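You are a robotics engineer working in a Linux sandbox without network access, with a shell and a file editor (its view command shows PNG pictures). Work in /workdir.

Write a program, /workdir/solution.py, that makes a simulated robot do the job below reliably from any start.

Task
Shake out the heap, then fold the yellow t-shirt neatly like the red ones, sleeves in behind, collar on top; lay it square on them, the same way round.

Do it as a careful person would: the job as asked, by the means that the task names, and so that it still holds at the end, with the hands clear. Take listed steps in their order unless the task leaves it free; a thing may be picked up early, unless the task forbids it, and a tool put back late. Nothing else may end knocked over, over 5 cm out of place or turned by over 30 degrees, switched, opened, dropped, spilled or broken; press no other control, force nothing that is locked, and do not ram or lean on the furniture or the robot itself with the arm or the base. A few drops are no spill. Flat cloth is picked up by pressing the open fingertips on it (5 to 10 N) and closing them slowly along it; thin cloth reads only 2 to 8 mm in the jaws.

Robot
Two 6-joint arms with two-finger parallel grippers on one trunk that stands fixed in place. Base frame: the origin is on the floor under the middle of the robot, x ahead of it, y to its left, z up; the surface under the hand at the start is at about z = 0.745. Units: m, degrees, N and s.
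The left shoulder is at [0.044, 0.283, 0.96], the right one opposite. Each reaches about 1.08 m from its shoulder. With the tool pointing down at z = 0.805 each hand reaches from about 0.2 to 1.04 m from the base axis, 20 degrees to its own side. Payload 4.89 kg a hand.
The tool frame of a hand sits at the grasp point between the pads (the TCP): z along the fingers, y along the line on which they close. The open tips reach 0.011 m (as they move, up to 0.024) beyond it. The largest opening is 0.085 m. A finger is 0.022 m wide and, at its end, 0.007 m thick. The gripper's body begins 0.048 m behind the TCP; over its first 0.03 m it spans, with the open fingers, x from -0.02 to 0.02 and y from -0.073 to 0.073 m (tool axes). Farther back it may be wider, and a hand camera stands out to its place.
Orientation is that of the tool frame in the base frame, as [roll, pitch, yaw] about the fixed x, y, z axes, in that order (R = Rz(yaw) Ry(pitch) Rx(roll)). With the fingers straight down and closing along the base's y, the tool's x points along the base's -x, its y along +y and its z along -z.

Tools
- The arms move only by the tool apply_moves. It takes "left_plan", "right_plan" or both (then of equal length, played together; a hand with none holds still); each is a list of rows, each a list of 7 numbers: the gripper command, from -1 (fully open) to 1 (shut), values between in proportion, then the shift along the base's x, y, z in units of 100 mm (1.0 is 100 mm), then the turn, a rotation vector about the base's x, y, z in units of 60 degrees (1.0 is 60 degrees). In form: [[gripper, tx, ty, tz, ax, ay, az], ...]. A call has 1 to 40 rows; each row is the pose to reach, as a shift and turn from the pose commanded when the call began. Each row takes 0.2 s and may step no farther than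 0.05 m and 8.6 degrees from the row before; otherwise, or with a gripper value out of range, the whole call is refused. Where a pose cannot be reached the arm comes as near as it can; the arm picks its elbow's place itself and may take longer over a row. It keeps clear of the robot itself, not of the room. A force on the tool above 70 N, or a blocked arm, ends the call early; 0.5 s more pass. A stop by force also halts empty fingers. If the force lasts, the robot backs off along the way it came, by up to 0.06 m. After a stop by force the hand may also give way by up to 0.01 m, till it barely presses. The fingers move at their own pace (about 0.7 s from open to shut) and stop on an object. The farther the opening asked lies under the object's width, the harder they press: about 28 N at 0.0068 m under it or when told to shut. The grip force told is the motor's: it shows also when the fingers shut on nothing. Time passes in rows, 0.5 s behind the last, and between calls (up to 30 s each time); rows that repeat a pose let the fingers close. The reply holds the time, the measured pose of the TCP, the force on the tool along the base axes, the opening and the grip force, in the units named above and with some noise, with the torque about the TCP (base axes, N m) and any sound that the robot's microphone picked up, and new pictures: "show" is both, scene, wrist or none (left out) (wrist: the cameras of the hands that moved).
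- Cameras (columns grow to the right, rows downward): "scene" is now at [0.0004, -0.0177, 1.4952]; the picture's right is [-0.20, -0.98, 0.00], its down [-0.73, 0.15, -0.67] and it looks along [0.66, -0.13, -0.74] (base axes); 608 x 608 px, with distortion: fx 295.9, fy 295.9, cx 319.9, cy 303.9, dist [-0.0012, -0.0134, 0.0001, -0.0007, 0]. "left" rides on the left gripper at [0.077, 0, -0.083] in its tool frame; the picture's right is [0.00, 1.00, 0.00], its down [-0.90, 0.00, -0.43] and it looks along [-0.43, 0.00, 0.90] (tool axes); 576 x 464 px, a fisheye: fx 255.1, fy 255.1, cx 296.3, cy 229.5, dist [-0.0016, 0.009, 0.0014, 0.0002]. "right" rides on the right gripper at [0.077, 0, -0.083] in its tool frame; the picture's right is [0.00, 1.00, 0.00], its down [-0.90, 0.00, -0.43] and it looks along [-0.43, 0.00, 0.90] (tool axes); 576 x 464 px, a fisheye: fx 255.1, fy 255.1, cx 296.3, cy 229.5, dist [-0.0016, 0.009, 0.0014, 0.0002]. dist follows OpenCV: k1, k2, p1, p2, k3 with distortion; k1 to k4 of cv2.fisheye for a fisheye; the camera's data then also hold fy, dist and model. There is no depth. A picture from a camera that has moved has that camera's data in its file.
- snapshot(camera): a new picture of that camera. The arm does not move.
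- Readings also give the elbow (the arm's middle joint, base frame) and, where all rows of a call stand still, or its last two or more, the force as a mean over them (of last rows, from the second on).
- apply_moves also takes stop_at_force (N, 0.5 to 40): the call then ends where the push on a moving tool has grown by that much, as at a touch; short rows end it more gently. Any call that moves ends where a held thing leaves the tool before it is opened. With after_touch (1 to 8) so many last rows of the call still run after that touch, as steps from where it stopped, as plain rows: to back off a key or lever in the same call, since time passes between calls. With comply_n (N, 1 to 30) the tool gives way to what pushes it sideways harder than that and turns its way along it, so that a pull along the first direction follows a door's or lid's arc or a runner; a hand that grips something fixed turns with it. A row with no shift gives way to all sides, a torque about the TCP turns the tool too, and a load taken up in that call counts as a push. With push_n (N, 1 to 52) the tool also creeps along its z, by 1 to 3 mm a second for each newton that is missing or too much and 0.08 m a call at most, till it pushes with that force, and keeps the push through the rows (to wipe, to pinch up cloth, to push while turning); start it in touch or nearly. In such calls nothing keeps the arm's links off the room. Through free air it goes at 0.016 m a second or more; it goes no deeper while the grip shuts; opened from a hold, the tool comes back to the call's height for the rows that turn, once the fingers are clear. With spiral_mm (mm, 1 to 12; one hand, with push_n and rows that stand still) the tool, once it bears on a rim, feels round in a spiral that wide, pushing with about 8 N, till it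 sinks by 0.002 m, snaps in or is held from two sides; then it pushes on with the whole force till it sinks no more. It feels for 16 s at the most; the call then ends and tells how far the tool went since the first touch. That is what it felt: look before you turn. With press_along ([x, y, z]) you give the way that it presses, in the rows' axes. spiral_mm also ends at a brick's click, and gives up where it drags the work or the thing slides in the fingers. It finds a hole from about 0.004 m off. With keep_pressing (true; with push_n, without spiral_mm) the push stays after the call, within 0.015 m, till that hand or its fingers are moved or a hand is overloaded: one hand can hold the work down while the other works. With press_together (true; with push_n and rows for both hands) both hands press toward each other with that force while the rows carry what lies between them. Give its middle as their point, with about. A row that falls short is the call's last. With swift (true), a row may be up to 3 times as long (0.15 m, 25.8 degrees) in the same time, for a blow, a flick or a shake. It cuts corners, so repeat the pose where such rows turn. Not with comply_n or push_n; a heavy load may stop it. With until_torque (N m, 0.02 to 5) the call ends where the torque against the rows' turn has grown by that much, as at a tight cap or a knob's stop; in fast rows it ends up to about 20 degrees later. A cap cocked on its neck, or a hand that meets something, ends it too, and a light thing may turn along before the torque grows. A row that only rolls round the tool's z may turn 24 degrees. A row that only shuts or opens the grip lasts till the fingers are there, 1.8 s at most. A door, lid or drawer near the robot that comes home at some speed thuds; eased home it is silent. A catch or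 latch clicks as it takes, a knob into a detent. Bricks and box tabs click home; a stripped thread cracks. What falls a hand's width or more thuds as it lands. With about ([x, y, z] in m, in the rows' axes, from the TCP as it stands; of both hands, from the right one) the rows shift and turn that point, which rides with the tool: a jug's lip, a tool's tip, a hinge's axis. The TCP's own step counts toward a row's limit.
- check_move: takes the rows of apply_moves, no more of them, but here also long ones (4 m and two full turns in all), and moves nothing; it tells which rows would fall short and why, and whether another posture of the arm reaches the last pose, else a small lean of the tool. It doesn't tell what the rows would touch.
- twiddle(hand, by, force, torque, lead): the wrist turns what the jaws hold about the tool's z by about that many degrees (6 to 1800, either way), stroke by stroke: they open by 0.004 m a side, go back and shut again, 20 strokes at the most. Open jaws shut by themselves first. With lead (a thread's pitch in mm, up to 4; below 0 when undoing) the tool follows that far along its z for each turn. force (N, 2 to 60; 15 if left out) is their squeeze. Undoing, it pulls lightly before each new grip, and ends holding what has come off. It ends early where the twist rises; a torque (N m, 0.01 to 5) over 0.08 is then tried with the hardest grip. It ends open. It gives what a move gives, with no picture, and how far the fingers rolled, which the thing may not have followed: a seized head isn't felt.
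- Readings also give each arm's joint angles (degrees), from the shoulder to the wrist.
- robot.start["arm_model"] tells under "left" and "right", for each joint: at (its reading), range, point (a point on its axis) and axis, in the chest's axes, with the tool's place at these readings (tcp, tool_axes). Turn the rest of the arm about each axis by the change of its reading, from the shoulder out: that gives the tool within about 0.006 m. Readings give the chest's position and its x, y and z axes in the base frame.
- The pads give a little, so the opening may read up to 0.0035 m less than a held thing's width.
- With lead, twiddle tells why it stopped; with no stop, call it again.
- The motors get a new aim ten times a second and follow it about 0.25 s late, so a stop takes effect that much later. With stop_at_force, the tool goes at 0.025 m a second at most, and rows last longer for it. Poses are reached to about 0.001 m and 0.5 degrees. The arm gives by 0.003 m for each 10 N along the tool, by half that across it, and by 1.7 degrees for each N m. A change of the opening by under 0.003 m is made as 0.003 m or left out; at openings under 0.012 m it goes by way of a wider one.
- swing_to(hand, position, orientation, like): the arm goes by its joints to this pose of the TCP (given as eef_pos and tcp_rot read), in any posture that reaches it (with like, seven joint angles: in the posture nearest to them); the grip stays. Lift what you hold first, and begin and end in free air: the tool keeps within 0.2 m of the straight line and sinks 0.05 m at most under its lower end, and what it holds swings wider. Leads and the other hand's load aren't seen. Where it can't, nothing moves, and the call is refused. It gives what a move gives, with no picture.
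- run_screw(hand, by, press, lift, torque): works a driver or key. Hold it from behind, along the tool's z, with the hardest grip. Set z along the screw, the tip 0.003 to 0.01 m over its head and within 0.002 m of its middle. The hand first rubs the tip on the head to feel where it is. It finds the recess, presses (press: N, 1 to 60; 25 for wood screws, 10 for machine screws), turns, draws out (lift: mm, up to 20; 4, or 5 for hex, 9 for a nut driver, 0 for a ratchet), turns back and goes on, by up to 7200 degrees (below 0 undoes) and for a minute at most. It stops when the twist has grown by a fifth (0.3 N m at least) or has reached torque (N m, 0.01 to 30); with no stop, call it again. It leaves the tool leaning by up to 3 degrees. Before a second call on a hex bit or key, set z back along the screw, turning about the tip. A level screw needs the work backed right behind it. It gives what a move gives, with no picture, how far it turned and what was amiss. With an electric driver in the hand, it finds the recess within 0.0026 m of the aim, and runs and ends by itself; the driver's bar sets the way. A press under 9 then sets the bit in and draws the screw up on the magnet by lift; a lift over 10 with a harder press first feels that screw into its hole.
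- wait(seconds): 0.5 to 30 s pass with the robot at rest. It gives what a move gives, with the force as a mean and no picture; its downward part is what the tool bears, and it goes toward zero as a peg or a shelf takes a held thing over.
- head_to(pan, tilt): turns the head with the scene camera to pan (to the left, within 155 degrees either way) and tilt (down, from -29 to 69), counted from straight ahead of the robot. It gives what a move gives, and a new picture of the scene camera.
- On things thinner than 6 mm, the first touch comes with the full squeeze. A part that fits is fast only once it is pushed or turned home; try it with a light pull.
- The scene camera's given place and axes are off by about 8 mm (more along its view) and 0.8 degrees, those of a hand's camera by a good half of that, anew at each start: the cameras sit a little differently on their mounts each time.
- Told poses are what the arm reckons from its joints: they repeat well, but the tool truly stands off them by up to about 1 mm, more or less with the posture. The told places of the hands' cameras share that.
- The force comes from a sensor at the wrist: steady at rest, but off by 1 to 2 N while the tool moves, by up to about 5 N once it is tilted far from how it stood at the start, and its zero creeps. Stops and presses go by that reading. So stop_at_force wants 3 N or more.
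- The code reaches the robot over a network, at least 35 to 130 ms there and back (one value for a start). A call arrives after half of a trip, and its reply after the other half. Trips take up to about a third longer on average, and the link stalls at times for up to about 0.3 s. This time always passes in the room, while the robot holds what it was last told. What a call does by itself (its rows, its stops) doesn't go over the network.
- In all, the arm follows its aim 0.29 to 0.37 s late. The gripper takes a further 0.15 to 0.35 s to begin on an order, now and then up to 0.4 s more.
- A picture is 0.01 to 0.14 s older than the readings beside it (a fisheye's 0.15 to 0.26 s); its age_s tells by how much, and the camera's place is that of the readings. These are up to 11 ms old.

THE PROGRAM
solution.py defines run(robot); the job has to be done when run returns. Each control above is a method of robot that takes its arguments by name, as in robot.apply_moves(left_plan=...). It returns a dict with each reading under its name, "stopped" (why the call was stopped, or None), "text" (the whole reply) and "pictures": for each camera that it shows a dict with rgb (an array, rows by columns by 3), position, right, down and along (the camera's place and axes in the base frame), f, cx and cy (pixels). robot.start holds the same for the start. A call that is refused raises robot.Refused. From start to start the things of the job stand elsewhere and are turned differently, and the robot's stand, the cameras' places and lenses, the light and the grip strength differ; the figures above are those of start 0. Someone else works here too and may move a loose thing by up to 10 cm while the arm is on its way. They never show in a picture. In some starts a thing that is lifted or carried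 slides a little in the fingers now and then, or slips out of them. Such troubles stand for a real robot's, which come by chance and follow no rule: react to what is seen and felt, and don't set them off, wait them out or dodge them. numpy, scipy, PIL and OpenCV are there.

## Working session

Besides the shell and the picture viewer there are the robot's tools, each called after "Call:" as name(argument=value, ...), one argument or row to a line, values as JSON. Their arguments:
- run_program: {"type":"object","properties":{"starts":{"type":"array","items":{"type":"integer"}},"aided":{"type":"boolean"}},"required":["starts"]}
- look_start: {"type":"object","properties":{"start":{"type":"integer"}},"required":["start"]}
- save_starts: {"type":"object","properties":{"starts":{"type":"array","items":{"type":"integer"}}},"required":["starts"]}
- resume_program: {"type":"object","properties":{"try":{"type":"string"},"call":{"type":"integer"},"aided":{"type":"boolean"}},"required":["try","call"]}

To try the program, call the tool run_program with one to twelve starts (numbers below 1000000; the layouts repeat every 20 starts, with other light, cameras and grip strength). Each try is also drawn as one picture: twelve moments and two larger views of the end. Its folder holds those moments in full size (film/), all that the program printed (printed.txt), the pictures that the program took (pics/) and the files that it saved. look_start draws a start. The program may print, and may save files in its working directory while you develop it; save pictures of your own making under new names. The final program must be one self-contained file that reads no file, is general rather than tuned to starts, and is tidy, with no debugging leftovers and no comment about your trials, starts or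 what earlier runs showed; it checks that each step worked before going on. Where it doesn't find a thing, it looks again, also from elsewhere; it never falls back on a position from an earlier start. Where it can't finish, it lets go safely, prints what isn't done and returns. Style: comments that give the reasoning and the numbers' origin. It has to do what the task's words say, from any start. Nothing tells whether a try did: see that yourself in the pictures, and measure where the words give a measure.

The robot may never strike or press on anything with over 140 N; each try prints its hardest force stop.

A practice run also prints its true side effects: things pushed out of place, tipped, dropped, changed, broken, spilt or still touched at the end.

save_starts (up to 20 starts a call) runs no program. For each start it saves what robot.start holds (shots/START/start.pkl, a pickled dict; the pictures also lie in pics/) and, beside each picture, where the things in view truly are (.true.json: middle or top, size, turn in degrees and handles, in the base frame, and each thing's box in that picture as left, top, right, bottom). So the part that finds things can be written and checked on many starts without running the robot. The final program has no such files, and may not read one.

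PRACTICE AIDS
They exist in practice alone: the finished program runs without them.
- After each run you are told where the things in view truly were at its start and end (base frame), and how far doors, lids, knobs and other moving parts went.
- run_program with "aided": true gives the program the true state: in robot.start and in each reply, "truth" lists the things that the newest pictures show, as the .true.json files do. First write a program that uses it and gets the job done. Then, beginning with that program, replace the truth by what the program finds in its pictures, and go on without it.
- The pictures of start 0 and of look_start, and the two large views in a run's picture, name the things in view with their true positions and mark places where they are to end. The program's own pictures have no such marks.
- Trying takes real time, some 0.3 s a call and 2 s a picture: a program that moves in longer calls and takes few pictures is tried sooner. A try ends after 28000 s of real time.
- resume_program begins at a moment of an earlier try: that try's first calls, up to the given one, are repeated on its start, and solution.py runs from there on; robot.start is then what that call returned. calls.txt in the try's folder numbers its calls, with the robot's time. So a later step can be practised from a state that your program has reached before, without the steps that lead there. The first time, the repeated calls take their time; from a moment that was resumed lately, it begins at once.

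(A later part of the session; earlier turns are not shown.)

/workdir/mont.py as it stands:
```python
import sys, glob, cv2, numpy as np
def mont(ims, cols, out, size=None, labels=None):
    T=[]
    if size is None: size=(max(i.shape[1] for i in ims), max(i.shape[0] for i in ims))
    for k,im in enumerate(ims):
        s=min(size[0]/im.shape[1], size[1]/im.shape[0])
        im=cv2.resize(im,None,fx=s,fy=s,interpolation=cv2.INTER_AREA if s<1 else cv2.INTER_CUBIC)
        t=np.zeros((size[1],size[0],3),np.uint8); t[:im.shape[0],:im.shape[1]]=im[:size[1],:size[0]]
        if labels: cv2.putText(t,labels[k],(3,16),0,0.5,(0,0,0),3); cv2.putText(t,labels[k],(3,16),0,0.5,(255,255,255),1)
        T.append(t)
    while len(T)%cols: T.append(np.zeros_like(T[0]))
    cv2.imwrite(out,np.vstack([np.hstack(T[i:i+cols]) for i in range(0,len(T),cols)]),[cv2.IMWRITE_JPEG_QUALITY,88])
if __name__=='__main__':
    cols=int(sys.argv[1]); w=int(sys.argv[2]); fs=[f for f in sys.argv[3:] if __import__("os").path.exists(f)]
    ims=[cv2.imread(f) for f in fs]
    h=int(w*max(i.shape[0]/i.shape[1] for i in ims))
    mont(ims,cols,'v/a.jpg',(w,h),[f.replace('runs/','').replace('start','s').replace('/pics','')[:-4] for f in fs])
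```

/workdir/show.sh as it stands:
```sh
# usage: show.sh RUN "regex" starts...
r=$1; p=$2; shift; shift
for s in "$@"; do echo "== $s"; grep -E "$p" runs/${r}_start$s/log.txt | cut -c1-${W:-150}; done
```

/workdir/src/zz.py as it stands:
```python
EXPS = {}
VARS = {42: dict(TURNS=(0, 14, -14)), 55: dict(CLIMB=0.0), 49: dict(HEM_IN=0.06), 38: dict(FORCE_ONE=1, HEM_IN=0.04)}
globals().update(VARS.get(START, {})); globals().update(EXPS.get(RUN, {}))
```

Call:
run_program(
  starts=[22,42,35,55,29,49,36,38,23,24,21,37],
  aided=true,
)

```text
start 22: the program ran to its end; ended at 245 s after 93 calls; force stops 0; side effects: none; picture: runs/025_start22/film.png
truly, at the start (base frame, m): yellow t-shirt middle [0.743, -0.103, 0.777], its own corners (two of the hem, then the upper outer ends) [[0.712, -0.05, 0.746], [0.768, -0.091, 0.746], [0.753, -0.209, 0.749], [0.713, -0.137, 0.746]], the middle of its top edge [0.713, -0.123, 0.804], 18% lying open; folded red t-shirt middle [0.665, -0.529, 0.776], turned -116.0 degrees; folded red t-shirt middle [0.675, -0.525, 0.755], turned -118.0 degrees
truly, at the end (base frame, m): yellow t-shirt middle [0.648, -0.518, 0.799], its own corners (two of the hem, then the upper outer ends) [[0.76, -0.559, 0.808], [0.73, -0.606, 0.799], [0.634, -0.593, 0.802], [0.689, -0.456, 0.796]], the middle of its top edge [0.745, -0.56, 0.811], 27% lying open; folded red t-shirt middle [0.665, -0.529, 0.776], turned -116.0 degrees; folded red t-shirt middle [0.675, -0.524, 0.755], turned -118.0 degrees
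truly, parts that move: white mailer left inner wall turns from 90 (shut) to 0 (open) degrees: 0 at the start, 0 to 0 on the way, 0 at the end
The yellow shirt lies folded on the pile.

start 42: the program ran to its end; ended at 291 s after 119 calls; force stops 0; side effects: none; picture: runs/025_start42/film.png
truly, at the start (base frame, m): yellow t-shirt middle [0.743, -0.103, 0.777], its own corners (two of the hem, then the upper outer ends) [[0.712, -0.05, 0.746], [0.768, -0.091, 0.746], [0.753, -0.209, 0.749], [0.713, -0.137, 0.746]], the middle of its top edge [0.713, -0.123, 0.804], 18% lying open
truly, at the end (base frame, m): yellow t-shirt middle [0.669, -0.494, 0.795], its own corners (two of the hem, then the upper outer ends) [[0.776, -0.51, 0.799], [0.742, -0.572, 0.789], [0.684, -0.541, 0.803], [0.687, -0.428, 0.787]], the middle of its top edge [0.768, -0.535, 0.797], 26% lying open; folded red t-shirt middle [0.695, -0.554, 0.776], turned -98.0 degrees; folded red t-shirt middle [0.685, -0.51, 0.755], turned -118.0 degrees
truly, parts that move: white mailer left inner wall turns from 90 (shut) to 0 (open) degrees: 0 at the start, 0 to 0 on the way, 0 at the end
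Setback in square_up: the pinch has not taken all the layers
Setback in square_up: the pinch has not taken all the layers
Not done: square_up

start 35: the program ran to its end; ended at 299 s after 118 calls; force stops 0; side effects: none; picture: runs/025_start35/film.png
truly, at the start (base frame, m): yellow t-shirt middle [0.744, -0.054, 0.777], its own corners (two of the hem, then the upper outer ends) [[0.708, -0.004, 0.746], [0.767, -0.041, 0.746], [0.763, -0.159, 0.749], [0.717, -0.091, 0.746]], the middle of its top edge [0.716, -0.077, 0.804], 18% lying open
truly, at the end (base frame, m): yellow t-shirt middle [0.691, -0.621, 0.798], its own corners (two of the hem, then the upper outer ends) [[0.81, -0.586, 0.801], [0.801, -0.691, 0.797], [0.73, -0.631, 0.798], [0.702, -0.552, 0.795]], the middle of its top edge [0.797, -0.647, 0.794], 29% lying open; folded red t-shirt middle [0.701, -0.635, 0.776], turned -95.0 degrees; folded red t-shirt middle [0.7, -0.612, 0.755], turned -106.0 degrees
truly, parts that move: white mailer left inner wall turns from 90 (shut) to 0 (open) degrees: 0 at the start, 0 to 0 on the way, 0 at the end
The yellow shirt lies folded on the pile.

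start 55: the program ran to its end; ended at 25 s after 10 calls; force stops 0; side effects: none; picture: runs/025_start55/film.png
truly, at the start (base frame, m): yellow t-shirt middle [0.744, -0.054, 0.777], its own corners (two of the hem, then the upper outer ends) [[0.708, -0.004, 0.746], [0.767, -0.041, 0.746], [0.763, -0.159, 0.749], [0.717, -0.091, 0.746]], the middle of its top edge [0.716, -0.077, 0.804], 18% lying open
truly, at the end (base frame, m): yellow t-shirt middle [0.744, -0.054, 0.777], its own corners (two of the hem, then the upper outer ends) [[0.708, -0.004, 0.746], [0.767, -0.041, 0.746], [0.763, -0.159, 0.749], [0.717, -0.091, 0.746]], the middle of its top edge [0.716, -0.077, 0.804], 18% lying open
Setback in survey: the pile of red shirts is not to be made out
Setback in survey: the pile of red shirts is not to be made out
Not done: survey, shake_out, lay_flat, fold_right_side, fold_left_side, fold_in_half, carry, square_up

start 29: the program ran to its end; ended at 153 s after 45 calls; force stops 0; side effects: none; picture: runs/025_start29/film.png
truly, at the start (base frame, m): yellow t-shirt middle [0.771, -0.343, 0.777], its own corners (two of the hem, then the upper outer ends) [[0.77, -0.282, 0.746], [0.799, -0.345, 0.746], [0.729, -0.441, 0.749], [0.729, -0.358, 0.746]], the middle of its top edge [0.735, -0.347, 0.804], 18% lying open
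truly, at the end (base frame, m): yellow t-shirt middle [0.602, -0.406, 0.746], its own corners (two of the hem, then the upper outer ends) [[0.836, -0.231, 0.753], [0.853, -0.556, 0.747], [0.502, -0.659, 0.747], [0.47, -0.154, 0.748]], the middle of its top edge [0.438, -0.416, 0.689], 89% lying open; folded red t-shirt middle [0.703, -0.851, 0.776], turned -62.0 degrees; folded red t-shirt middle [0.709, -0.842, 0.755], turned -64.0 degrees
truly, parts that move: white mailer left inner wall turns from 90 (shut) to 0 (open) degrees: 0 at the start, 0 to 0 on the way, 0 at the end
Setback in lay_flat: the cloth lies out of reach
Setback in lay_flat: the shirt has not come down flat
Not done: lay_flat, fold_right_side, fold_left_side, fold_in_half, carry, square_up

start 49: the program ran to its end; ended at 108 s after 34 calls; force stops 0; side effects: none; picture: runs/025_start49/film.png
truly, at the start (base frame, m): yellow t-shirt middle [0.771, -0.343, 0.777], its own corners (two of the hem, then the upper outer ends) [[0.77, -0.282, 0.746], [0.799, -0.345, 0.746], [0.729, -0.441, 0.749], [0.729, -0.358, 0.746]], the middle of its top edge [0.735, -0.347, 0.804], 18% lying open; folded red t-shirt middle [0.703, -0.851, 0.776], turned -62.0 degrees; folded red t-shirt middle [0.709, -0.842, 0.755], turned -64.0 degrees
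truly, at the end (base frame, m): yellow t-shirt middle [0.633, -0.414, 0.757], its own corners (two of the hem, then the upper outer ends) [[0.86, -0.278, 0.747], [0.799, -0.603, 0.747], [0.549, -0.623, 0.746], [0.568, -0.137, 0.742]], the middle of its top edge [0.581, -0.401, 0.747], 62% lying open; folded red t-shirt middle [0.703, -0.851, 0.776], turned -62.0 degrees; folded red t-shirt middle [0.709, -0.842, 0.755], turned -64.0 degrees
truly, parts that move: white mailer left inner wall turns from 90 (shut) to 0 (open) degrees: 0 at the start, 0 to 0 on the way, 0 at the end
Setback in lay_flat: the cloth lies out of reach
Setback in lay_flat: the cloth lies out of reach
Not done: lay_flat, fold_right_side, fold_left_side, fold_in_half, carry, square_up

start 36: the program ran to its end; ended at 258 s after 93 calls; force stops 0; side effects: none; picture: runs/025_start36/film.png
truly, at the start (base frame, m): yellow t-shirt middle [0.75, 0.051, 0.777], its own corners (two of the hem, then the upper outer ends) [[0.695, 0.077, 0.746], [0.764, 0.075, 0.746], [0.819, -0.03, 0.749], [0.745, 0.006, 0.746]], the middle of its top edge [0.738, 0.018, 0.804], 18% lying open; switch base leaflet middle [0.648, 0.524, 1.213], turned -45.0 degrees
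truly, at the end (base frame, m): yellow t-shirt middle [0.918, -0.317, 0.787], its own corners (two of the hem, then the upper outer ends) [[0.906, -0.189, 0.766], [1.067, -0.261, 0.802], [0.959, -0.265, 0.799], [0.881, -0.282, 0.782]], the middle of its top edge [0.944, -0.206, 0.793], 29% lying open; folded red t-shirt middle [0.968, -0.348, 0.776], turned -26.0 degrees; folded red t-shirt middle [0.965, -0.333, 0.755], turned -28.0 degrees
truly, parts that move: white mailer left wall top turns from 90 (shut) to 0 (open) degrees: 0 at the start, 0 to 0 on the way, 0 at the end; white mailer left inner wall turns from 90 (shut) to 0 (open) degrees: 0 at the start, 0 to 0 on the way, 0 at the end
Setback in square_up: the cloth lies out of reach
Setback in square_up: the cloth lies out of reach
Not done: square_up

start 38: the program ran to its end; ended at 290 s after 127 calls; force stops 0; side effects: none; picture: runs/025_start38/film.png
truly, at the start (base frame, m): yellow t-shirt middle [0.739, 0.029, 0.777], its own corners (two of the hem, then the upper outer ends) [[0.679, 0.039, 0.746], [0.746, 0.055, 0.746], [0.826, -0.032, 0.749], [0.745, -0.016, 0.746]], the middle of its top edge [0.735, -0.007, 0.804], 18% lying open; switch base leaflet middle [0.648, 0.524, 1.213], turned -45.0 degrees
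truly, at the end (base frame, m): yellow t-shirt middle [0.913, -0.338, 0.795], its own corners (two of the hem, then the upper outer ends) [[0.965, -0.202, 0.79], [1.059, -0.38, 0.795], [0.941, -0.347, 0.797], [0.856, -0.263, 0.774]], the middle of its top edge [1.015, -0.3, 0.794], 30% lying open; folded red t-shirt middle [0.933, -0.359, 0.776], turned -63.0 degrees; folded red t-shirt middle [0.941, -0.358, 0.755], turned -65.0 degrees
truly, parts that move: white mailer left inner wall turns from 90 (shut) to 0 (open) degrees: 0 at the start, 0 to 0 on the way, 0 at the end
Setback in square_up: the pinch has not taken all the layers
Setback in square_up: the pinch has not taken all the layers
Not done: square_up

start 23: the program ran to its end; ended at 222 s after 78 calls; force stops 0; side effects: none; picture: runs/025_start23/film.png
truly, at the start (base frame, m): yellow t-shirt middle [0.736, -0.113, 0.777], its own corners (two of the hem, then the upper outer ends) [[0.697, -0.067, 0.746], [0.759, -0.098, 0.746], [0.766, -0.216, 0.749], [0.713, -0.152, 0.746]], the middle of its top edge [0.711, -0.139, 0.804], 18% lying open; switch base leaflet middle [1.029, 0.312, 1.213], turned -90.0 degrees; folded red t-shirt middle [0.628, -0.582, 0.776], turned -62.0 degrees; folded red t-shirt middle [0.635, -0.573, 0.755], turned -64.0 degrees
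truly, at the end (base frame, m): yellow t-shirt middle [0.626, -0.574, 0.799], its own corners (two of the hem, then the upper outer ends) [[0.724, -0.483, 0.792], [0.768, -0.579, 0.796], [0.678, -0.621, 0.795], [0.585, -0.51, 0.796]], the middle of its top edge [0.71, -0.514, 0.797], 30% lying open; folded red t-shirt middle [0.628, -0.582, 0.776], turned -62.0 degrees; folded red t-shirt middle [0.635, -0.573, 0.755], turned -64.0 degrees
truly, parts that move: white mailer left inner wall turns from 90 (shut) to 0 (open) degrees: 0 at the start, 0 to 0 on the way, 0 at the end
The yellow shirt lies folded on the pile.

start 24: the program ran to its end; ended at 226 s after 79 calls; force stops 0; side effects: none; picture: runs/025_start24/film.png
truly, at the start (base frame, m): yellow t-shirt middle [0.601, -0.05, 0.777], its own corners (two of the hem, then the upper outer ends) [[0.591, 0.01, 0.746], [0.628, -0.048, 0.746], [0.574, -0.153, 0.748], [0.561, -0.072, 0.746]], the middle of its top edge [0.566, -0.059, 0.804], 18% lying open; switch base leaflet middle [0.879, 0.362, 1.213], turned -90.0 degrees
truly, at the end (base frame, m): yellow t-shirt middle [0.459, -0.569, 0.801], its own corners (two of the hem, then the upper outer ends) [[0.563, -0.58, 0.791], [0.52, -0.64, 0.814], [0.501, -0.608, 0.798], [0.489, -0.516, 0.795]], the middle of its top edge [0.561, -0.603, 0.799], 28% lying open; folded red t-shirt middle [0.479, -0.57, 0.776], turned -114.0 degrees; folded red t-shirt middle [0.489, -0.566, 0.755], turned -117.0 degrees
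truly, parts that move: white mailer left inner wall turns from 90 (shut) to 0 (open) degrees: 0 at the start, 0 to 0 on the way, 0 at the end
The yellow shirt lies folded on the pile.

start 21: the program ran to its end; ended at 274 s after 106 calls; force stops 0; side effects: child tee is still touched; picture: runs/025_start21/film.png
truly, at the start (base frame, m): yellow t-shirt middle [0.79, 0.119, 0.777], its own corners (two of the hem, then the upper outer ends) [[0.768, 0.176, 0.746], [0.817, 0.126, 0.746], [0.784, 0.012, 0.749], [0.756, 0.09, 0.746]], the middle of its top edge [0.758, 0.103, 0.804], 18% lying open
truly, at the end (base frame, m): yellow t-shirt middle [0.666, -0.396, 0.862], its own corners (two of the hem, then the upper outer ends) [[0.745, -0.397, 0.793], [0.629, -0.428, 0.788], [0.658, -0.437, 0.826], [0.731, -0.388, 0.801]], the middle of its top edge [0.68, -0.454, 0.865], 12% lying open; folded red t-shirt middle [0.68, -0.442, 0.776], turned -103.0 degrees; folded red t-shirt middle [0.688, -0.448, 0.755], turned -105.0 degrees
truly, parts that move: white mailer left inner wall turns from 90 (shut) to 0 (open) degrees: 0 at the start, 0 to 0 on the way, 0 at the end
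Setback in fold_in_half: the cloth slipped out of the fingers
Setback in square_up: the shirt is no packet with the print on top
Not done: shake_out, lay_flat, fold_right_side, fold_left_side, fold_in_half, carry, square_up

start 37: the program ran to its end; ended at 358 s after 134 calls; force stops 0; side effects: child tee is still touched; picture: runs/025_start37/film.png
truly, at the start (base frame, m): yellow t-shirt middle [0.747, -0.134, 0.777], its own corners (two of the hem, then the upper outer ends) [[0.738, -0.074, 0.746], [0.774, -0.133, 0.746], [0.717, -0.237, 0.748], [0.706, -0.155, 0.746]], the middle of its top edge [0.712, -0.142, 0.804], 18% lying open; switch base leaflet middle [1.029, 0.262, 1.213], turned -90.0 degrees
truly, at the end (base frame, m): yellow t-shirt middle [0.561, -0.217, 0.756], its own corners (two of the hem, then the upper outer ends) [[0.508, -0.412, 0.793], [0.604, -0.344, 0.758], [0.503, 0.019, 0.767], [0.755, -0.303, 0.746]], the middle of its top edge [0.645, -0.05, 0.747], 52% lying open; folded red t-shirt middle [0.639, -0.628, 0.776], turned -92.0 degrees; folded red t-shirt middle [0.648, -0.627, 0.755], turned -94.0 degrees
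truly, parts that move: white mailer left inner wall turns from 90 (shut) to 0 (open) degrees: 0 at the start, 0 to 0 on the way, 0 at the end
Setback in carry: the shirt is not folded neatly
cut short
```

```bash
cd /workdir; W=130 sh show.sh 025 "^packet|landing|hitch|  tow|  off|SETB|^strip|refit" 22 42 35 36 38 23 24 21 37; python3 mont.py 6 330 runs/025_start{22,42,35,36,38}/d*_stack.png
```

```text
== 22
refit [0.897, -0.147] [-0.999, -0.032] [0.278, 0.489]
strip [0.903, -0.13] [-0.999, -0.049] [0.207, 0.489] [0.21, 0.213, 0.212, 0.212, 0.21, 0.204, 0.203, 0.202] 0.107
packet [0.773, -0.137] 30.392 [0.208, 0.233] out 0.013 fill 1.006 print [0.001, -0.052]
  landing [0.024, -0.097]
packet [0.597, -0.469] -0.374 [0.211, 0.211] out 0.004 fill 0.935 print [0.003, -0.065]
  off 0.097 [0.021, -0.086]
  hitch 0.007
  tow [-0.02, 0.086] 0.374 -0.02 -0.02 [0.063, -0.055]
packet [0.653, -0.516] -1.879 [0.215, 0.23] out 0.007 fill 0.942 print [0.004, -0.053]
  off 0.016 [0.004, -0.012]
== 42
refit [0.901, -0.134] [-0.999, -0.051] [0.282, 0.493]
strip [0.905, -0.129] [-0.999, -0.035] [0.207, 0.493] [0.184, 0.201, 0.211, 0.214, 0.212, 0.208, 0.206, 0.202] 0.108
packet [0.775, -0.138] 28.997 [0.21, 0.233] out 0.003 fill 0.967 print [0.007, -0.047]
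  landing [0.262, -0.065]
packet [0.719, -0.271] 0.094 [0.226, 0.234] out 0.01 fill 0.961 print [0.015, -0.057]
  off 0.266 [0.257, -0.066]
  hitch 0.005
  tow [-0.257, 0.065] -0.094 0.065 0.028 [-0.049, -0.245]
packet [0.663, -0.524] -8.457 [0.221, 0.219] out 0.006 fill 0.93 print [0.014, -0.054]
  off 0.079 [0.058, -0.028]
  hitch 0.004
SETBACK square_up Setback('the pinch has not taken all the layers')
packet [0.667, -0.517] -14.555 [0.214, 0.215] out 0.007 fill 0.931 print [0.007, -0.054]
  off 0.08 [0.052, -0.025]
  hitch 0.004
SETBACK square_up Setback('the pinch has not taken all the layers')
== 35
refit [0.945, -0.145] [-0.999, -0.032] [0.279, 0.488]
strip [0.947, -0.129] [-0.998, -0.068] [0.206, 0.49] [0.207, 0.212, 0.215, 0.211, 0.209, 0.203, 0.2, 0.199] 0.108
packet [0.821, -0.137] 15.637 [0.214, 0.232] out 0.004 fill 0.985 print [0.006, -0.048]
  landing [0.262, -0.065]
packet [0.692, -0.35] 2.829 [0.22, 0.233] out 0.006 fill 0.975 print [0.012, -0.061]
  off 0.27 [0.26, -0.065]
  hitch 0.008
  tow [-0.263, 0.052] -2.829 0.052 0.024 [-0.008, -0.253]
packet [0.686, -0.614] -9.467 [0.216, 0.225] out 0.008 fill 0.942 print [0.015, -0.058]
  off 0.055 [0.036, -0.015]
  hitch 0.008
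  tow [-0.033, 0.02] 9.467 0.01 -0.012 [0.018, -0.025]
packet [0.694, -0.628] -0.038 [0.218, 0.22] out 0.008 fill 0.962 print [0.004, -0.056]
  off 0.022 [0.019, -0.005]
  hitch 0.006
  tow [-0.019, 0.005] 0.038 0.005 0.028 [0.005, -0.004]
packet [0.696, -0.627] -0.72 [0.233, 0.221] out 0.008 fill 0.94 print [0.006, -0.056]
  off 0.016 [0.004, 0.001]
== 36
refit [0.928, 0.081] [-0.774, -0.633] [0.279, 0.494]
strip [0.911, 0.094] [-0.709, -0.706] [0.202, 0.496] [0.196, 0.214, 0.214, 0.21, 0.206, 0.194, 0.188, 0.182] 0.108
packet [0.847, 0.027] -20.832 [0.22, 0.228] out 0.015 fill 0.958 print [0.001, -0.043]
  landing [0.058, 0.015]
packet [0.93, -0.323] 4.536 [0.231, 0.227] out 0.012 fill 0.924 print [0.023, -0.049]
  off 0.06 [0.045, 0.009]
SETBACK square_up Setback('the cloth lies out of reach')
packet [0.93, -0.323] 5.629 [0.233, 0.227] out 0.011 fill 0.916 print [0.025, -0.049]
  off 0.062 [0.044, 0.009]
SETBACK square_up Setback('the cloth lies out of reach')
== 38
refit [0.915, 0.081] [-0.749, -0.662] [0.299, 0.494]
strip [0.922, 0.061] [-0.739, -0.673] [0.207, 0.492] [0.182, 0.206, 0.223, 0.223, 0.216, 0.204, 0.194, 0.19] 0.113
packet [0.842, -0.011] 10.645 [0.228, 0.23] out 0.008 fill 0.956 print [0.013, -0.043]
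  landing [0.06, -0.0]
packet [0.91, -0.341] 5.419 [0.227, 0.233] out 0.007 fill 0.935 print [0.033, -0.055]
  off 0.063 [0.045, -0.008]
  hitch 0.004
SETBACK square_up Setback('the pinch has not taken all the layers')
packet [0.904, -0.341] 2.714 [0.217, 0.23] out 0.009 fill 0.957 print [0.023, -0.053]
  off 0.053 [0.045, -0.007]
  hitch 0.007
  tow [-0.045, 0.005] -2.714 0.005 0.024 [0.016, -0.027]
packet [0.92, -0.355] 1.503 [0.231, 0.221] out 0.007 fill 0.96 print [0.018, -0.05]
  off 0.043 [0.029, -0.001]
  hitch 0.004
SETBACK square_up Setback('the pinch has not taken all the layers')
== 23
refit [0.901, -0.153] [-1.0, -0.006] [0.287, 0.494]
strip [0.903, -0.143] [-0.999, -0.037] [0.208, 0.499] [0.209, 0.211, 0.214, 0.212, 0.21, 0.207, 0.203, 0.201] 0.108
packet [0.776, -0.149] -22.126 [0.213, 0.238] out 0.01 fill 0.984 print [0.011, -0.051]
  landing [0.01, -0.0]
packet [0.63, -0.577] 1.639 [0.236, 0.24] out 0.008 fill 0.937 print [0.016, -0.061]
  off 0.02 [0.004, 0.006]
== 24
refit [0.744, -0.108] [-1.0, -0.024] [0.275, 0.485]
strip [0.745, -0.092] [-0.999, -0.051] [0.203, 0.483] [0.192, 0.204, 0.207, 0.208, 0.207, 0.2, 0.202, 0.201] 0.105
packet [0.625, -0.086] 27.561 [0.221, 0.223] out 0.008 fill 0.961 print [0.003, -0.042]
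  landing [0.005, -0.019]
packet [0.46, -0.57] 0.7 [0.232, 0.223] out 0.009 fill 0.924 print [0.007, -0.056]
  off 0.02 [-0.005, -0.015]
== 21
refit [0.953, 0.001] [-1.0, -0.025] [0.278, 0.505]
strip [0.958, 0.021] [-0.998, -0.058] [0.205, 0.508] [0.191, 0.202, 0.207, 0.213, 0.21, 0.205, 0.201, 0.199] 0.107
SETBACK fold_in_half Setback('the cloth slipped out of the fingers')
strip [0.943, 0.016] [-0.998, -0.06] [0.208, 0.492] [0.195, 0.206, 0.211, 0.216, 0.213, 0.209, 0.204, 0.196] 0.11
packet [0.811, 0.009] 18.065 [0.212, 0.244] out 0.009 fill 0.952 print [0.008, -0.049]
  landing [0.019, -0.005]
packet [0.68, -0.432] -1.11 [0.217, 0.242] out 0.012 fill 0.976 print [0.005, -0.06]
  off 0.021 [0.017, 0.002]
  hitch 0.01
  tow [-0.017, -0.002] 1.11 -0.002 -0.015 [-0.001, -0.003]
SETBACK square_up Spoilt('the shirt is no packet with the print on top')
== 37
refit [0.899, -0.203] [-0.999, -0.049] [0.281, 0.492]
strip [0.9, -0.195] [-0.999, -0.051] [0.205, 0.491] [0.196, 0.2, 0.211, 0.213, 0.209, 0.205, 0.205, 0.203] 0.107
packet [0.773, -0.188] 7.596 [0.238, 0.229] out 0.009 fill 0.947 print [0.007, -0.052]
SETBACK carry Spoilt('the shirt is not folded neatly')
```

View /workdir/v/a.jpg

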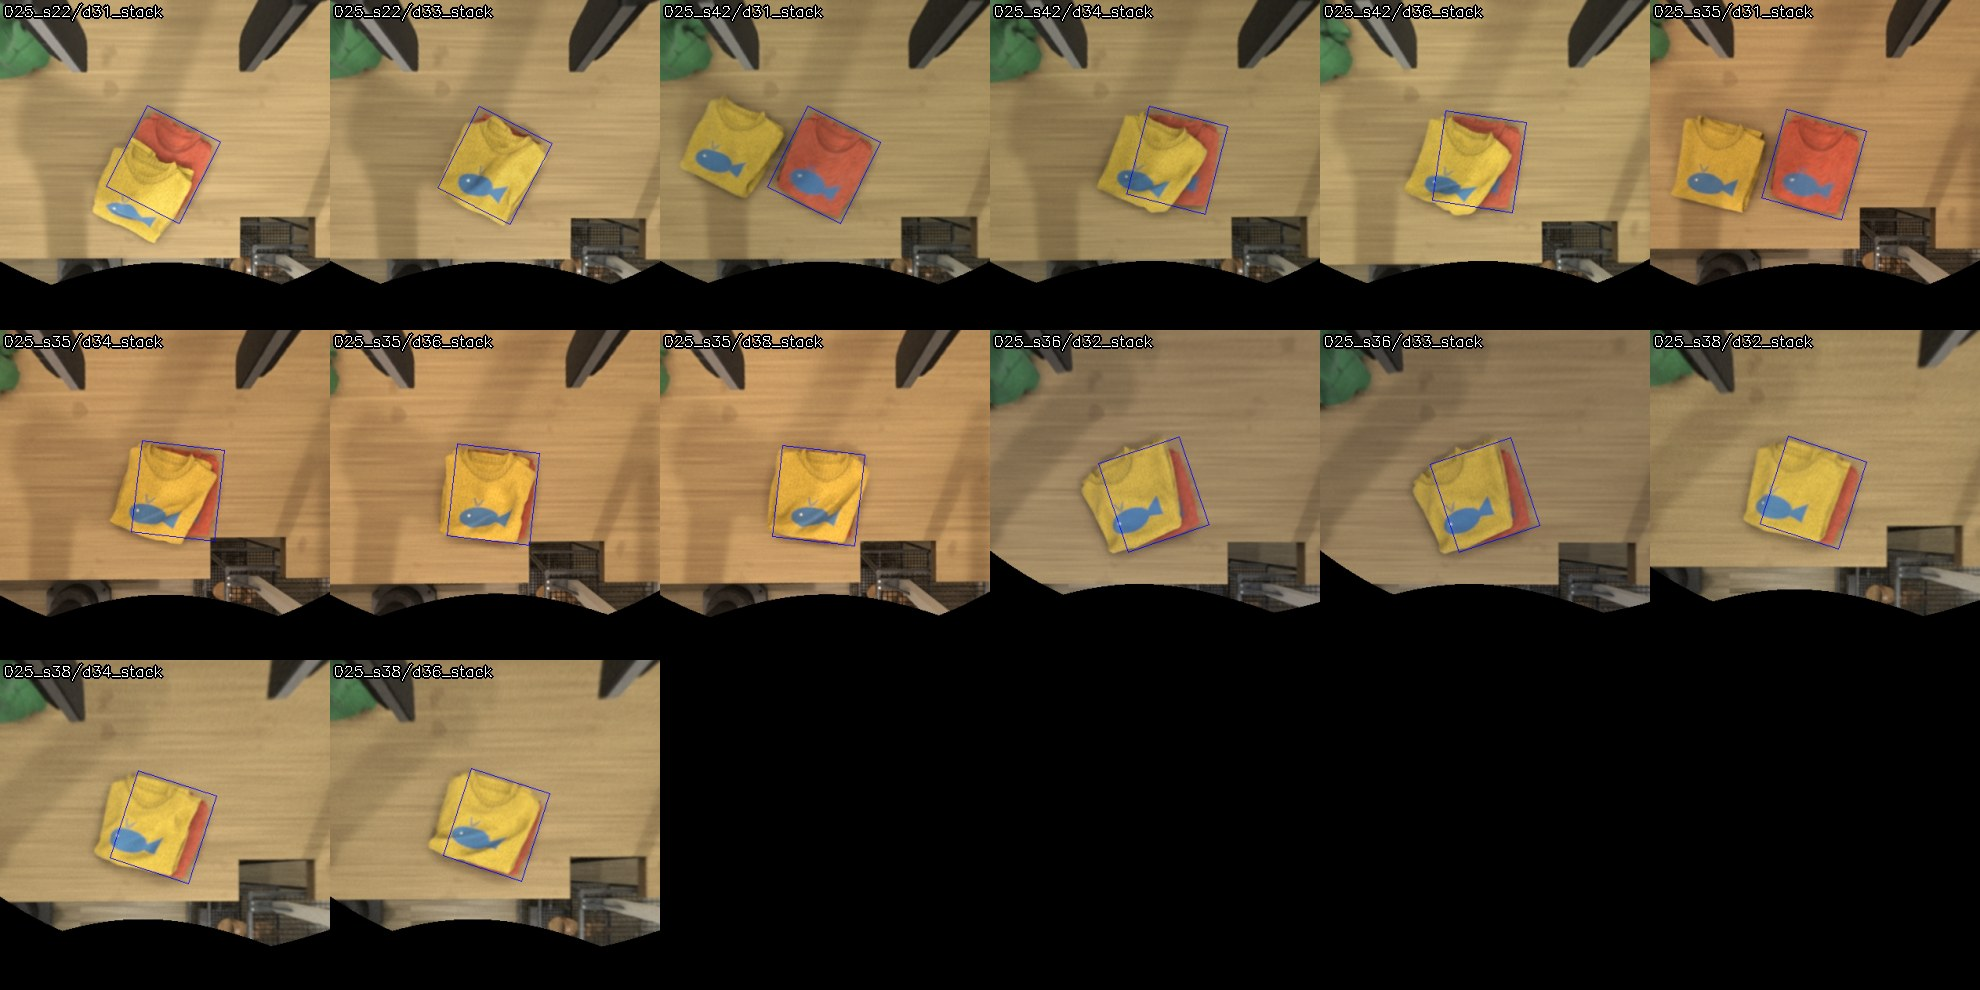

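```bash
cd /workdir && ls && wc -l src/* && cat build.sh && cat src/a_base.py src/b_see.py
```

```text
build.sh
dry.py
e.py
ex.sh
final.py
geo.py
last.py
layouts.pkl
lib.py
mont.py
old
pics
runs
shots
show.sh
solution.py
src
start0
t1.py
t2.py
t3.py
v
  108 src/a_base.py
  252 src/b_see.py
  129 src/c_kin.py
  136 src/d_move.py
  142 src/e_pinch.py
  556 src/f_job.py
   53 src/x_dbg.py
    3 src/y_var.py
   21 src/z_exp.py
    3 src/zz.py
 1403 total
cd /workdir
cat src/a_base.py src/b_see.py src/c_kin.py src/d_move.py src/e_pinch.py src/f_job.py > /tmp/all.py
grep -v '#dbg$' /tmp/all.py > final.py
cat /tmp/all.py src/x_dbg.py src/y_var.py src/z_exp.py src/zz.py > lib.py
python3 -c "import lib, final" && if [ "$1" = final ]; then cp final.py solution.py; elif [ "$1" = dev ]; then cp lib.py solution.py; fi
"""Shake out the yellow t-shirt, fold it like the red ones and lay it on their pile.

1. One hand lifts the heap by a tip and shakes it; the other takes the end that trails.
   Spread and shaken between them, the shirt shows its hem.
2. Hung by the hem's corners and shaken again, it is laid out face down, hem away from the robot.
3. Both sides, with the sleeves, are folded in; then the collar end is folded over onto the hem.
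   That leaves the print and the collar on top and the sleeves inside.
4. Both hands take the packet by the corners of its fold and drape it on the pile. Where the left
   arm cannot reach that far, it is laid as near as can be and the right hand tows it home.

After each step a hand's camera looks from above. A step that has not worked raises Setback: the
hands put the cloth down, and the work goes on from the state in which the shirt is then seen.

Units are metres, newtons and, where the name or comment says so, degrees.
"""
import itertools

import cv2
import numpy as np
from scipy import ndimage as ndi
from scipy.spatial.transform import Rotation as Rot

HANDS = ("left", "right")
Z = np.array([0.0, 0.0, 1.0])

TOP = 0.745                # the table's top, as given in the task
PILE_TOP = TOP + 0.041     # two folded shirts of about 0.02 m each

# The child's shirt as it lies flat, measured in the pictures; heights count from the hem.
WIDTH, LENGTH = 0.35, 0.49
SLEEVE_AT = 0.38           # the middle of a sleeve
SHOULDER_AT = 0.465        # the shoulder seam where the side folds cross it


class Setback(Exception):
    """A step has not come out as it should, and is worth repeating."""


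class Spoilt(Setback):
    """The shirt lies so that it has to be shaken out anew."""


def unit(v):
    v = np.asarray(v, float)
    return v / (np.linalg.norm(v) + 1e-12)


def dist(a, b):
    return float(np.linalg.norm(np.asarray(a, float) - b))


def side(d):
    """The level direction d, turned a quarter to the left."""
    return np.array([-d[1], d[0]])


def heading(a):
    return np.array([np.cos(a), np.sin(a)])


def angle(a, b):
    return np.arctan2(side(a) @ b, a @ b)


def turned(d, a):
    return d * np.cos(a) + side(d) * np.sin(a)


def at(p, z):
    return np.array([p[0], p[1], z])


class Frame:
    """Axes on a shirt: `up` points to the collar, x counts to the left of that and y along it."""

    def __init__(self, origin, up, size=None):
        self.o, self.up, self.size = np.asarray(origin, float), unit(up), size

    @property
    def left(self):
        return side(self.up)

    def at(self, x, y):
        return self.o + x * self.left + y * self.up

    def corners(self):
        return np.array([self.at(*(self.size / 2 * signs)) for signs in ((1, 1), (1, -1), (-1, -1), (-1, 1))])

    def xy(self, points):
        return np.stack([(points - self.o) @ self.left, (points - self.o) @ self.up], -1)


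class Table:
    """Axes on the table: from its front left corner, u counts to the back and v to the right."""

    def __init__(self, corner, yaw):
        self.o, self.yaw = np.asarray(corner, float), yaw
        self.u = heading(yaw)
        self.v = -side(self.u)

    def at(self, u, v):
        return self.o + u * self.u + v * self.v

    def uv(self, points):
        d = np.asarray(points)[..., :2] - self.o
        return np.stack([d @ self.u, d @ self.v], -1)


# ---------------------------------------------------------------------------------------- seeing

def project(cam, points):
    """Column and row of points in a picture, and whether the lens shows them."""
    d = np.asarray(points, float) - cam["position"]
    x, y, z = d @ cam["right"], d @ cam["down"], d @ cam["along"]
    k = cam["dist"]
    if cam["model"] == "fisheye":
        r = np.hypot(x, y) + 1e-12
        t = np.arctan2(r, z)
        gain = t * (1 + k[0] * t**2 + k[1] * t**4 + k[2] * t**6 + k[3] * t**8) / r
        u, v, ok = x * gain, y * gain, t < 1.08    # the round picture ends 62 degrees off the axis
    else:
        a, b = x / np.maximum(z, 1e-3), y / np.maximum(z, 1e-3)
        r2 = a * a + b * b
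        gain = 1 + k[0] * r2 + k[1] * r2**2 + k[4] * r2**3
        u = a * gain + 2 * k[2] * a * b + k[3] * (r2 + 2 * a * a)
        v = b * gain + k[2] * (r2 + 2 * b * b) + 2 * k[3] * a * b
        ok = (z > 0.02) & (r2 < 2.8)               # beyond the corners the polynomial folds back
    u, v = cam["f"] * u + cam["cx"], cam["fy"] * v + cam["cy"]
    rows, columns = cam["rgb"].shape[:2]
    return u, v, ok & (u > 1) & (u < columns - 2) & (v > 1) & (v < rows - 2)


def disc(r):
    return cv2.getStructuringElement(cv2.MORPH_ELLIPSE, (2 * int(r) + 1,) * 2)


def opened(mask, r):
    return cv2.morphologyEx(mask.astype(np.uint8), cv2.MORPH_OPEN, disc(r)) > 0


def closed(mask, r):
    return cv2.morphologyEx(mask.astype(np.uint8), cv2.MORPH_CLOSE, disc(r)) > 0


def grown(mask, r):
    return cv2.dilate(mask.astype(np.uint8), disc(r)) > 0


def largest(mask):
    n, labels, stats, _ = cv2.connectedComponentsWithStats(mask.astype(np.uint8))
    if n < 2:
        return np.zeros(mask.shape, bool)
    return ndi.binary_fill_holes(labels == 1 + np.argmax(stats[1:, cv2.CC_STAT_AREA]))


class View:
    """A picture redrawn on a level plane, true to scale, and sorted by colour."""

    def __init__(self, cam, centre, half, res=0.002, z=TOP, up=(1.0, 0.0)):
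        self.cam, self.res, self.n = cam, res, int(round(half / res))
        self.frame = Frame(np.asarray(centre)[:2], up)
        self.xy = self.world(np.dstack(np.meshgrid(*[np.arange(2 * self.n + 1)] * 2)))
        u, v, self.seen = project(cam, np.dstack([self.xy, np.full(self.xy.shape[:2], z)]))
        self.rgb = cv2.remap(cam["rgb"], np.where(self.seen, u, -9).astype(np.float32),
                             v.astype(np.float32), cv2.INTER_LINEAR)
        # The logarithms of red/green and blue/green do not change with brightness or shade. The
        # bounds lie between the values of the cloths and of the wood, with room for a colour cast.
        log = np.log(cv2.GaussianBlur(self.rgb.astype(np.float32), (0, 0), 0.8) + 4)
        r, b = log[..., 0] - log[..., 1], log[..., 2] - log[..., 1]
        self.light, self.blueness = log[..., 1], b
        lit = self.seen & (log.max(-1) > np.log(30))
        self.yellow = lit & ((b < -0.68) | (-b - 1.8 * r > 0.27) & (b < -0.42)) & (r > -0.12) & (r < 0.45)
        self.red = lit & (r + 0.5 * b > 0.14) & (r > 0.24)
        self.green = lit & (r < -0.15) & (b < -0.1)
        self.blue = lit & (b - r > 0.25) & (b > 0.08)      # the print on the shirts' chests
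        self.wood = lit & (b < -0.19) & (r > 0) & ~self.yellow & ~self.red
        self.shirt = self.garment(self.yellow)

    def garment(self, colour):
        """The largest piece of that colour, with the print that lies within it."""
        cloth = opened(colour, max(1, 0.002 / self.res))
        within = ndi.binary_fill_holes(closed(cloth, 0.03 / self.res))
        return largest(cloth | (closed(cloth | self.blue, 0.004 / self.res) & within))

    def world(self, pixels):
        offset = self.res * (self.n - np.asarray(pixels, float))
        return self.frame.at(offset[..., :1], offset[..., 1:])

    def pixel(self, points):
        return self.n - self.frame.xy(np.asarray(points, float)[..., :2]) / self.res

    def value(self, image, points):
        px = self.pixel(points)
        return ndi.map_coordinates(image.astype(np.float32), [px[..., 1], px[..., 0]], order=1)

    def outline(self, mask):
        found = cv2.findContours(mask.astype(np.uint8), cv2.RETR_EXTERNAL, cv2.CHAIN_APPROX_NONE)[0]
        if not found:
            raise Setback("the shirt is not in view")
        return self.world(max(found, key=cv2.contourArea)[:, 0])

    def area(self, mask):
        return mask.sum() * self.res**2


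def find_table(cams, heap):
    """The square corner, in front and to the left of the heap, where the bright wood begins."""
    maps = []
    for cam in cams:
        view = View(cam, heap + [0, -0.15], 0.85, 0.004)
        near = view.wood & (np.linalg.norm(view.xy - heap, axis=-1) < 0.3)
        if near.sum() > 500:
            # The floor is wood too, but darker and greyer than the top round the heap.
            bright = np.clip(1 + (view.light - np.percentile(view.light[near], 70)) / 0.9, 0, 1.2)
            top = bright * np.clip(view.blueness / np.median(view.blueness[near]), 0, 1) * view.wood
            maps.append((view, top, view.seen & ~grown(view.yellow | view.green | view.red, 3)))
    if not maps:
        return None
    us, vs = np.arange(-0.72, 0.72, 0.004), np.arange(-0.44, 0.72, 0.004)
    n = 170                                       # each edge is followed for 0.68 m

    def best_corner(yaw):
        axes = Table(heap, yaw)
        grid = axes.at(us[:, None, None], vs[None, :, None])
        front = left = 0
        for view, top, bare in maps:
            g, ok = view.value(top, grid), view.value(bare, grid) > 0.5
            front += np.clip(np.roll(g, -2, 0) - np.roll(g, 2, 0), 0, 0.4) * ok * (np.roll(g, -8, 0) > 0.45)
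            left += np.clip(np.roll(g, -2, 1) - np.roll(g, 2, 1), 0, 0.4) * ok * (np.roll(g, -4, 1) > 0.45)
        front = np.cumsum(ndi.gaussian_filter1d(front, 1, axis=0), 1)
        left = np.cumsum(ndi.gaussian_filter1d(left, 1, axis=1), 0)
        score = (front[:-n, n:] - front[:-n, :-n]) + (left[n:, :-n] - left[:-n, :-n])
        score *= (us[:-n, None] <= -0.1) & (vs[None, :-n] <= 0)
        i, j = np.unravel_index(np.argmax(score), score.shape)
        return score[i, j], Table(axes.at(us[i], vs[j]), yaw)

    def best_of(degrees):
        return max(map(best_corner, np.radians(degrees)), key=lambda found: found[0])[1]

    coarse = best_of(np.arange(-60, 61, 3.0))
    return best_of(np.degrees(coarse.yaw) + np.arange(-2, 2.1, 0.5))


def end_of(points, d, depth=0.025):
    """The middle of the last `depth` of the points along d, at their very end."""
    along = points @ d
    return d * along.max() + side(d) * (points[along > along.max() - depth] @ side(d)).mean()


def find_tips(view):
    """The parts that stand out from the shirt's bulk, the boldest first, as (end, way out)."""
    core = opened(view.shirt, 0.62 * ndi.distance_transform_edt(view.shirt).max())
    out, (rows, columns) = ndi.distance_transform_edt(~core, return_indices=True)
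    out *= view.shirt
    n, labels = cv2.connectedComponents((out > 0.45 * out.max()).astype(np.uint8))
    tips = []
    for part in sorted((labels == k for k in range(1, n)), key=lambda part: -(out[part]**2).sum()):
        d = unit((view.xy[part] - view.xy[rows[part], columns[part]]).mean(0))
        tips.append((end_of(view.xy[part], d), d))
    return tips


def fit_line(points):
    """(point, direction) of the line through most of the points."""
    if len(points) < 10:
        raise Setback("an edge of the shirt is missing")
    keep = np.ones(len(points), bool)
    for tolerance in (0.012, 0.006, 0.004):
        centre = points[keep].mean(0)
        d = np.linalg.svd(points[keep] - centre, full_matrices=False)[2][0]
        off = np.abs((points - centre) @ side(d))
        keep = off <= max(tolerance, np.median(off))
    return centre, d


def meet(a, b):
    return a[0] + a[1] * ((b[0] - a[0]) @ side(b[1])) / (a[1] @ side(b[1]))


def find_hem(view):
    """A straight edge as long as the shirt is wide, with square corners: (corner, corner, way in)."""
    outline = view.outline(opened(view.shirt, 0.004 / view.res))
    corners = cv2.approxPolyDP(outline.astype(np.float32), 0.016, True)[:, 0].astype(float)
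    best, hem = 0.9, None
    for a, b in itertools.permutations(corners, 2):
        length = dist(a, b)
        if not WIDTH - 0.065 < length < WIDTH + 0.035:      # rumples only shorten it
            continue
        axes = Frame(a, -side(b - a))

        def cloth(xs, ys):
            return view.value(view.shirt, axes.at(np.array(xs)[:, None, None], np.array(ys)[:, None])).mean()

        across, deep = np.linspace(0.02, length - 0.02, 20), np.linspace(0.02, 0.15, 12)
        fit = min(cloth(across, deep), cloth(across[:2], deep), cloth(across[-2:], deep),
                  1 - cloth(across, [-0.022, -0.035]), 1 - cloth([-0.03], deep), 1 - cloth([length + 0.03], deep))
        if fit > best:
            x, y = axes.xy(outline).T
            edge = fit_line(outline[(x > 0.03) & (x < length - 0.03) & (abs(y) < 0.03)])
            ends = [meet(edge, fit_line(outline[(abs(x - e) < 0.04) & (y > 0.02) & (y < 0.13)])) for e in (0, length)]
            best, hem = fit, (*ends, -side(unit(ends[1] - ends[0])))
    return hem


def fit_sheet(view, guess, reach):
    """Axes in the middle of the hem, along the sides' first `reach`; the size is (width, length)."""
    outline = view.outline(view.shirt)
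    x, y = guess.xy(outline).T
    sides = [fit_line(outline[(k * x > 0.05) & (y > 0.04) & (y < reach)]) for k in (1, -1)]
    up = unit(sum(d * np.sign(d @ guess.up) for _, d in sides))
    hem = fit_line(outline[(abs(x) < 0.085) & (y < 0.04)])
    sheet = Frame(meet(((sides[0][0] + sides[1][0]) / 2, up), hem), up)
    sheet.size = np.array([(sides[0][0] - sides[1][0]) @ sheet.left, sheet.xy(outline)[:, 1].max()])
    return sheet


def find_folded(view, mask):
    """Axes in the middle of a folded shirt that lies face up, or None.

    The print lies in the half away from the collar, which tells the way round. `sticks_out` is
    how far any part reaches beyond the four edges.
    """
    picture = view.blue & mask
    if not 0.032 < view.area(mask) < 0.07 or view.area(picture) < 0.001:    # 0.05 and 0.004 m2 nominally
        return None
    outline = view.outline(mask)
    rough = unit(view.xy[mask].mean(0) - view.xy[picture].mean(0))

    def box(turn):
        axes = Frame([0, 0], turned(rough, turn))
        q = axes.xy(outline)
        low, high = np.percentile(q, [6, 94], axis=0)       # each edge holds a quarter of the outline
        folded = Frame(axes.at(*(low + high) / 2), axes.up, high - low)
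        folded.sticks_out = max((low - q.min(0)).max(), (q.max(0) - high).max())
        folded.fill = view.area(mask) / folded.size.prod()
        folded.print_at = folded.xy(view.xy[picture].mean(0))
        return np.minimum(np.minimum(abs(q - low), abs(q - high)).min(1), 0.012).mean(), folded

    return min(map(box, np.radians(np.arange(-35, 35.1, 0.5))), key=lambda fit: fit[0])[1]


def track_pile(cam, z, pile, shape):
    """The middle and the direction of the pile, now that part of it is covered.

    Its `shape` (a mask in its own axes) is laid where it takes in the most red and the least bare
    table. A small charge on moving keeps it in place while nothing shows that it has moved.
    """
    best = (-np.inf, None, None)
    for turn in np.radians(np.arange(-12, 12.1, 1.5)):
        view = View(cam, pile.o, 0.3, 0.002, z, turned(pile.up, turn))
        weight = view.red.astype(np.float32) - opened(view.wood, 1)
        gain = cv2.matchTemplate(weight, shape.astype(np.float32), cv2.TM_CCORR) * view.res**2
        n = shape.shape[0] // 2
        places = view.xy[n:-n, n:-n]
        gain -= 0.03 * (np.linalg.norm(places - pile.o, axis=-1) + 0.1 * abs(turn))
        if gain.max() > best[0]:
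            best = (gain.max(), places.reshape(-1, 2)[gain.argmax()], view.frame.up)
    return best[1:]
```

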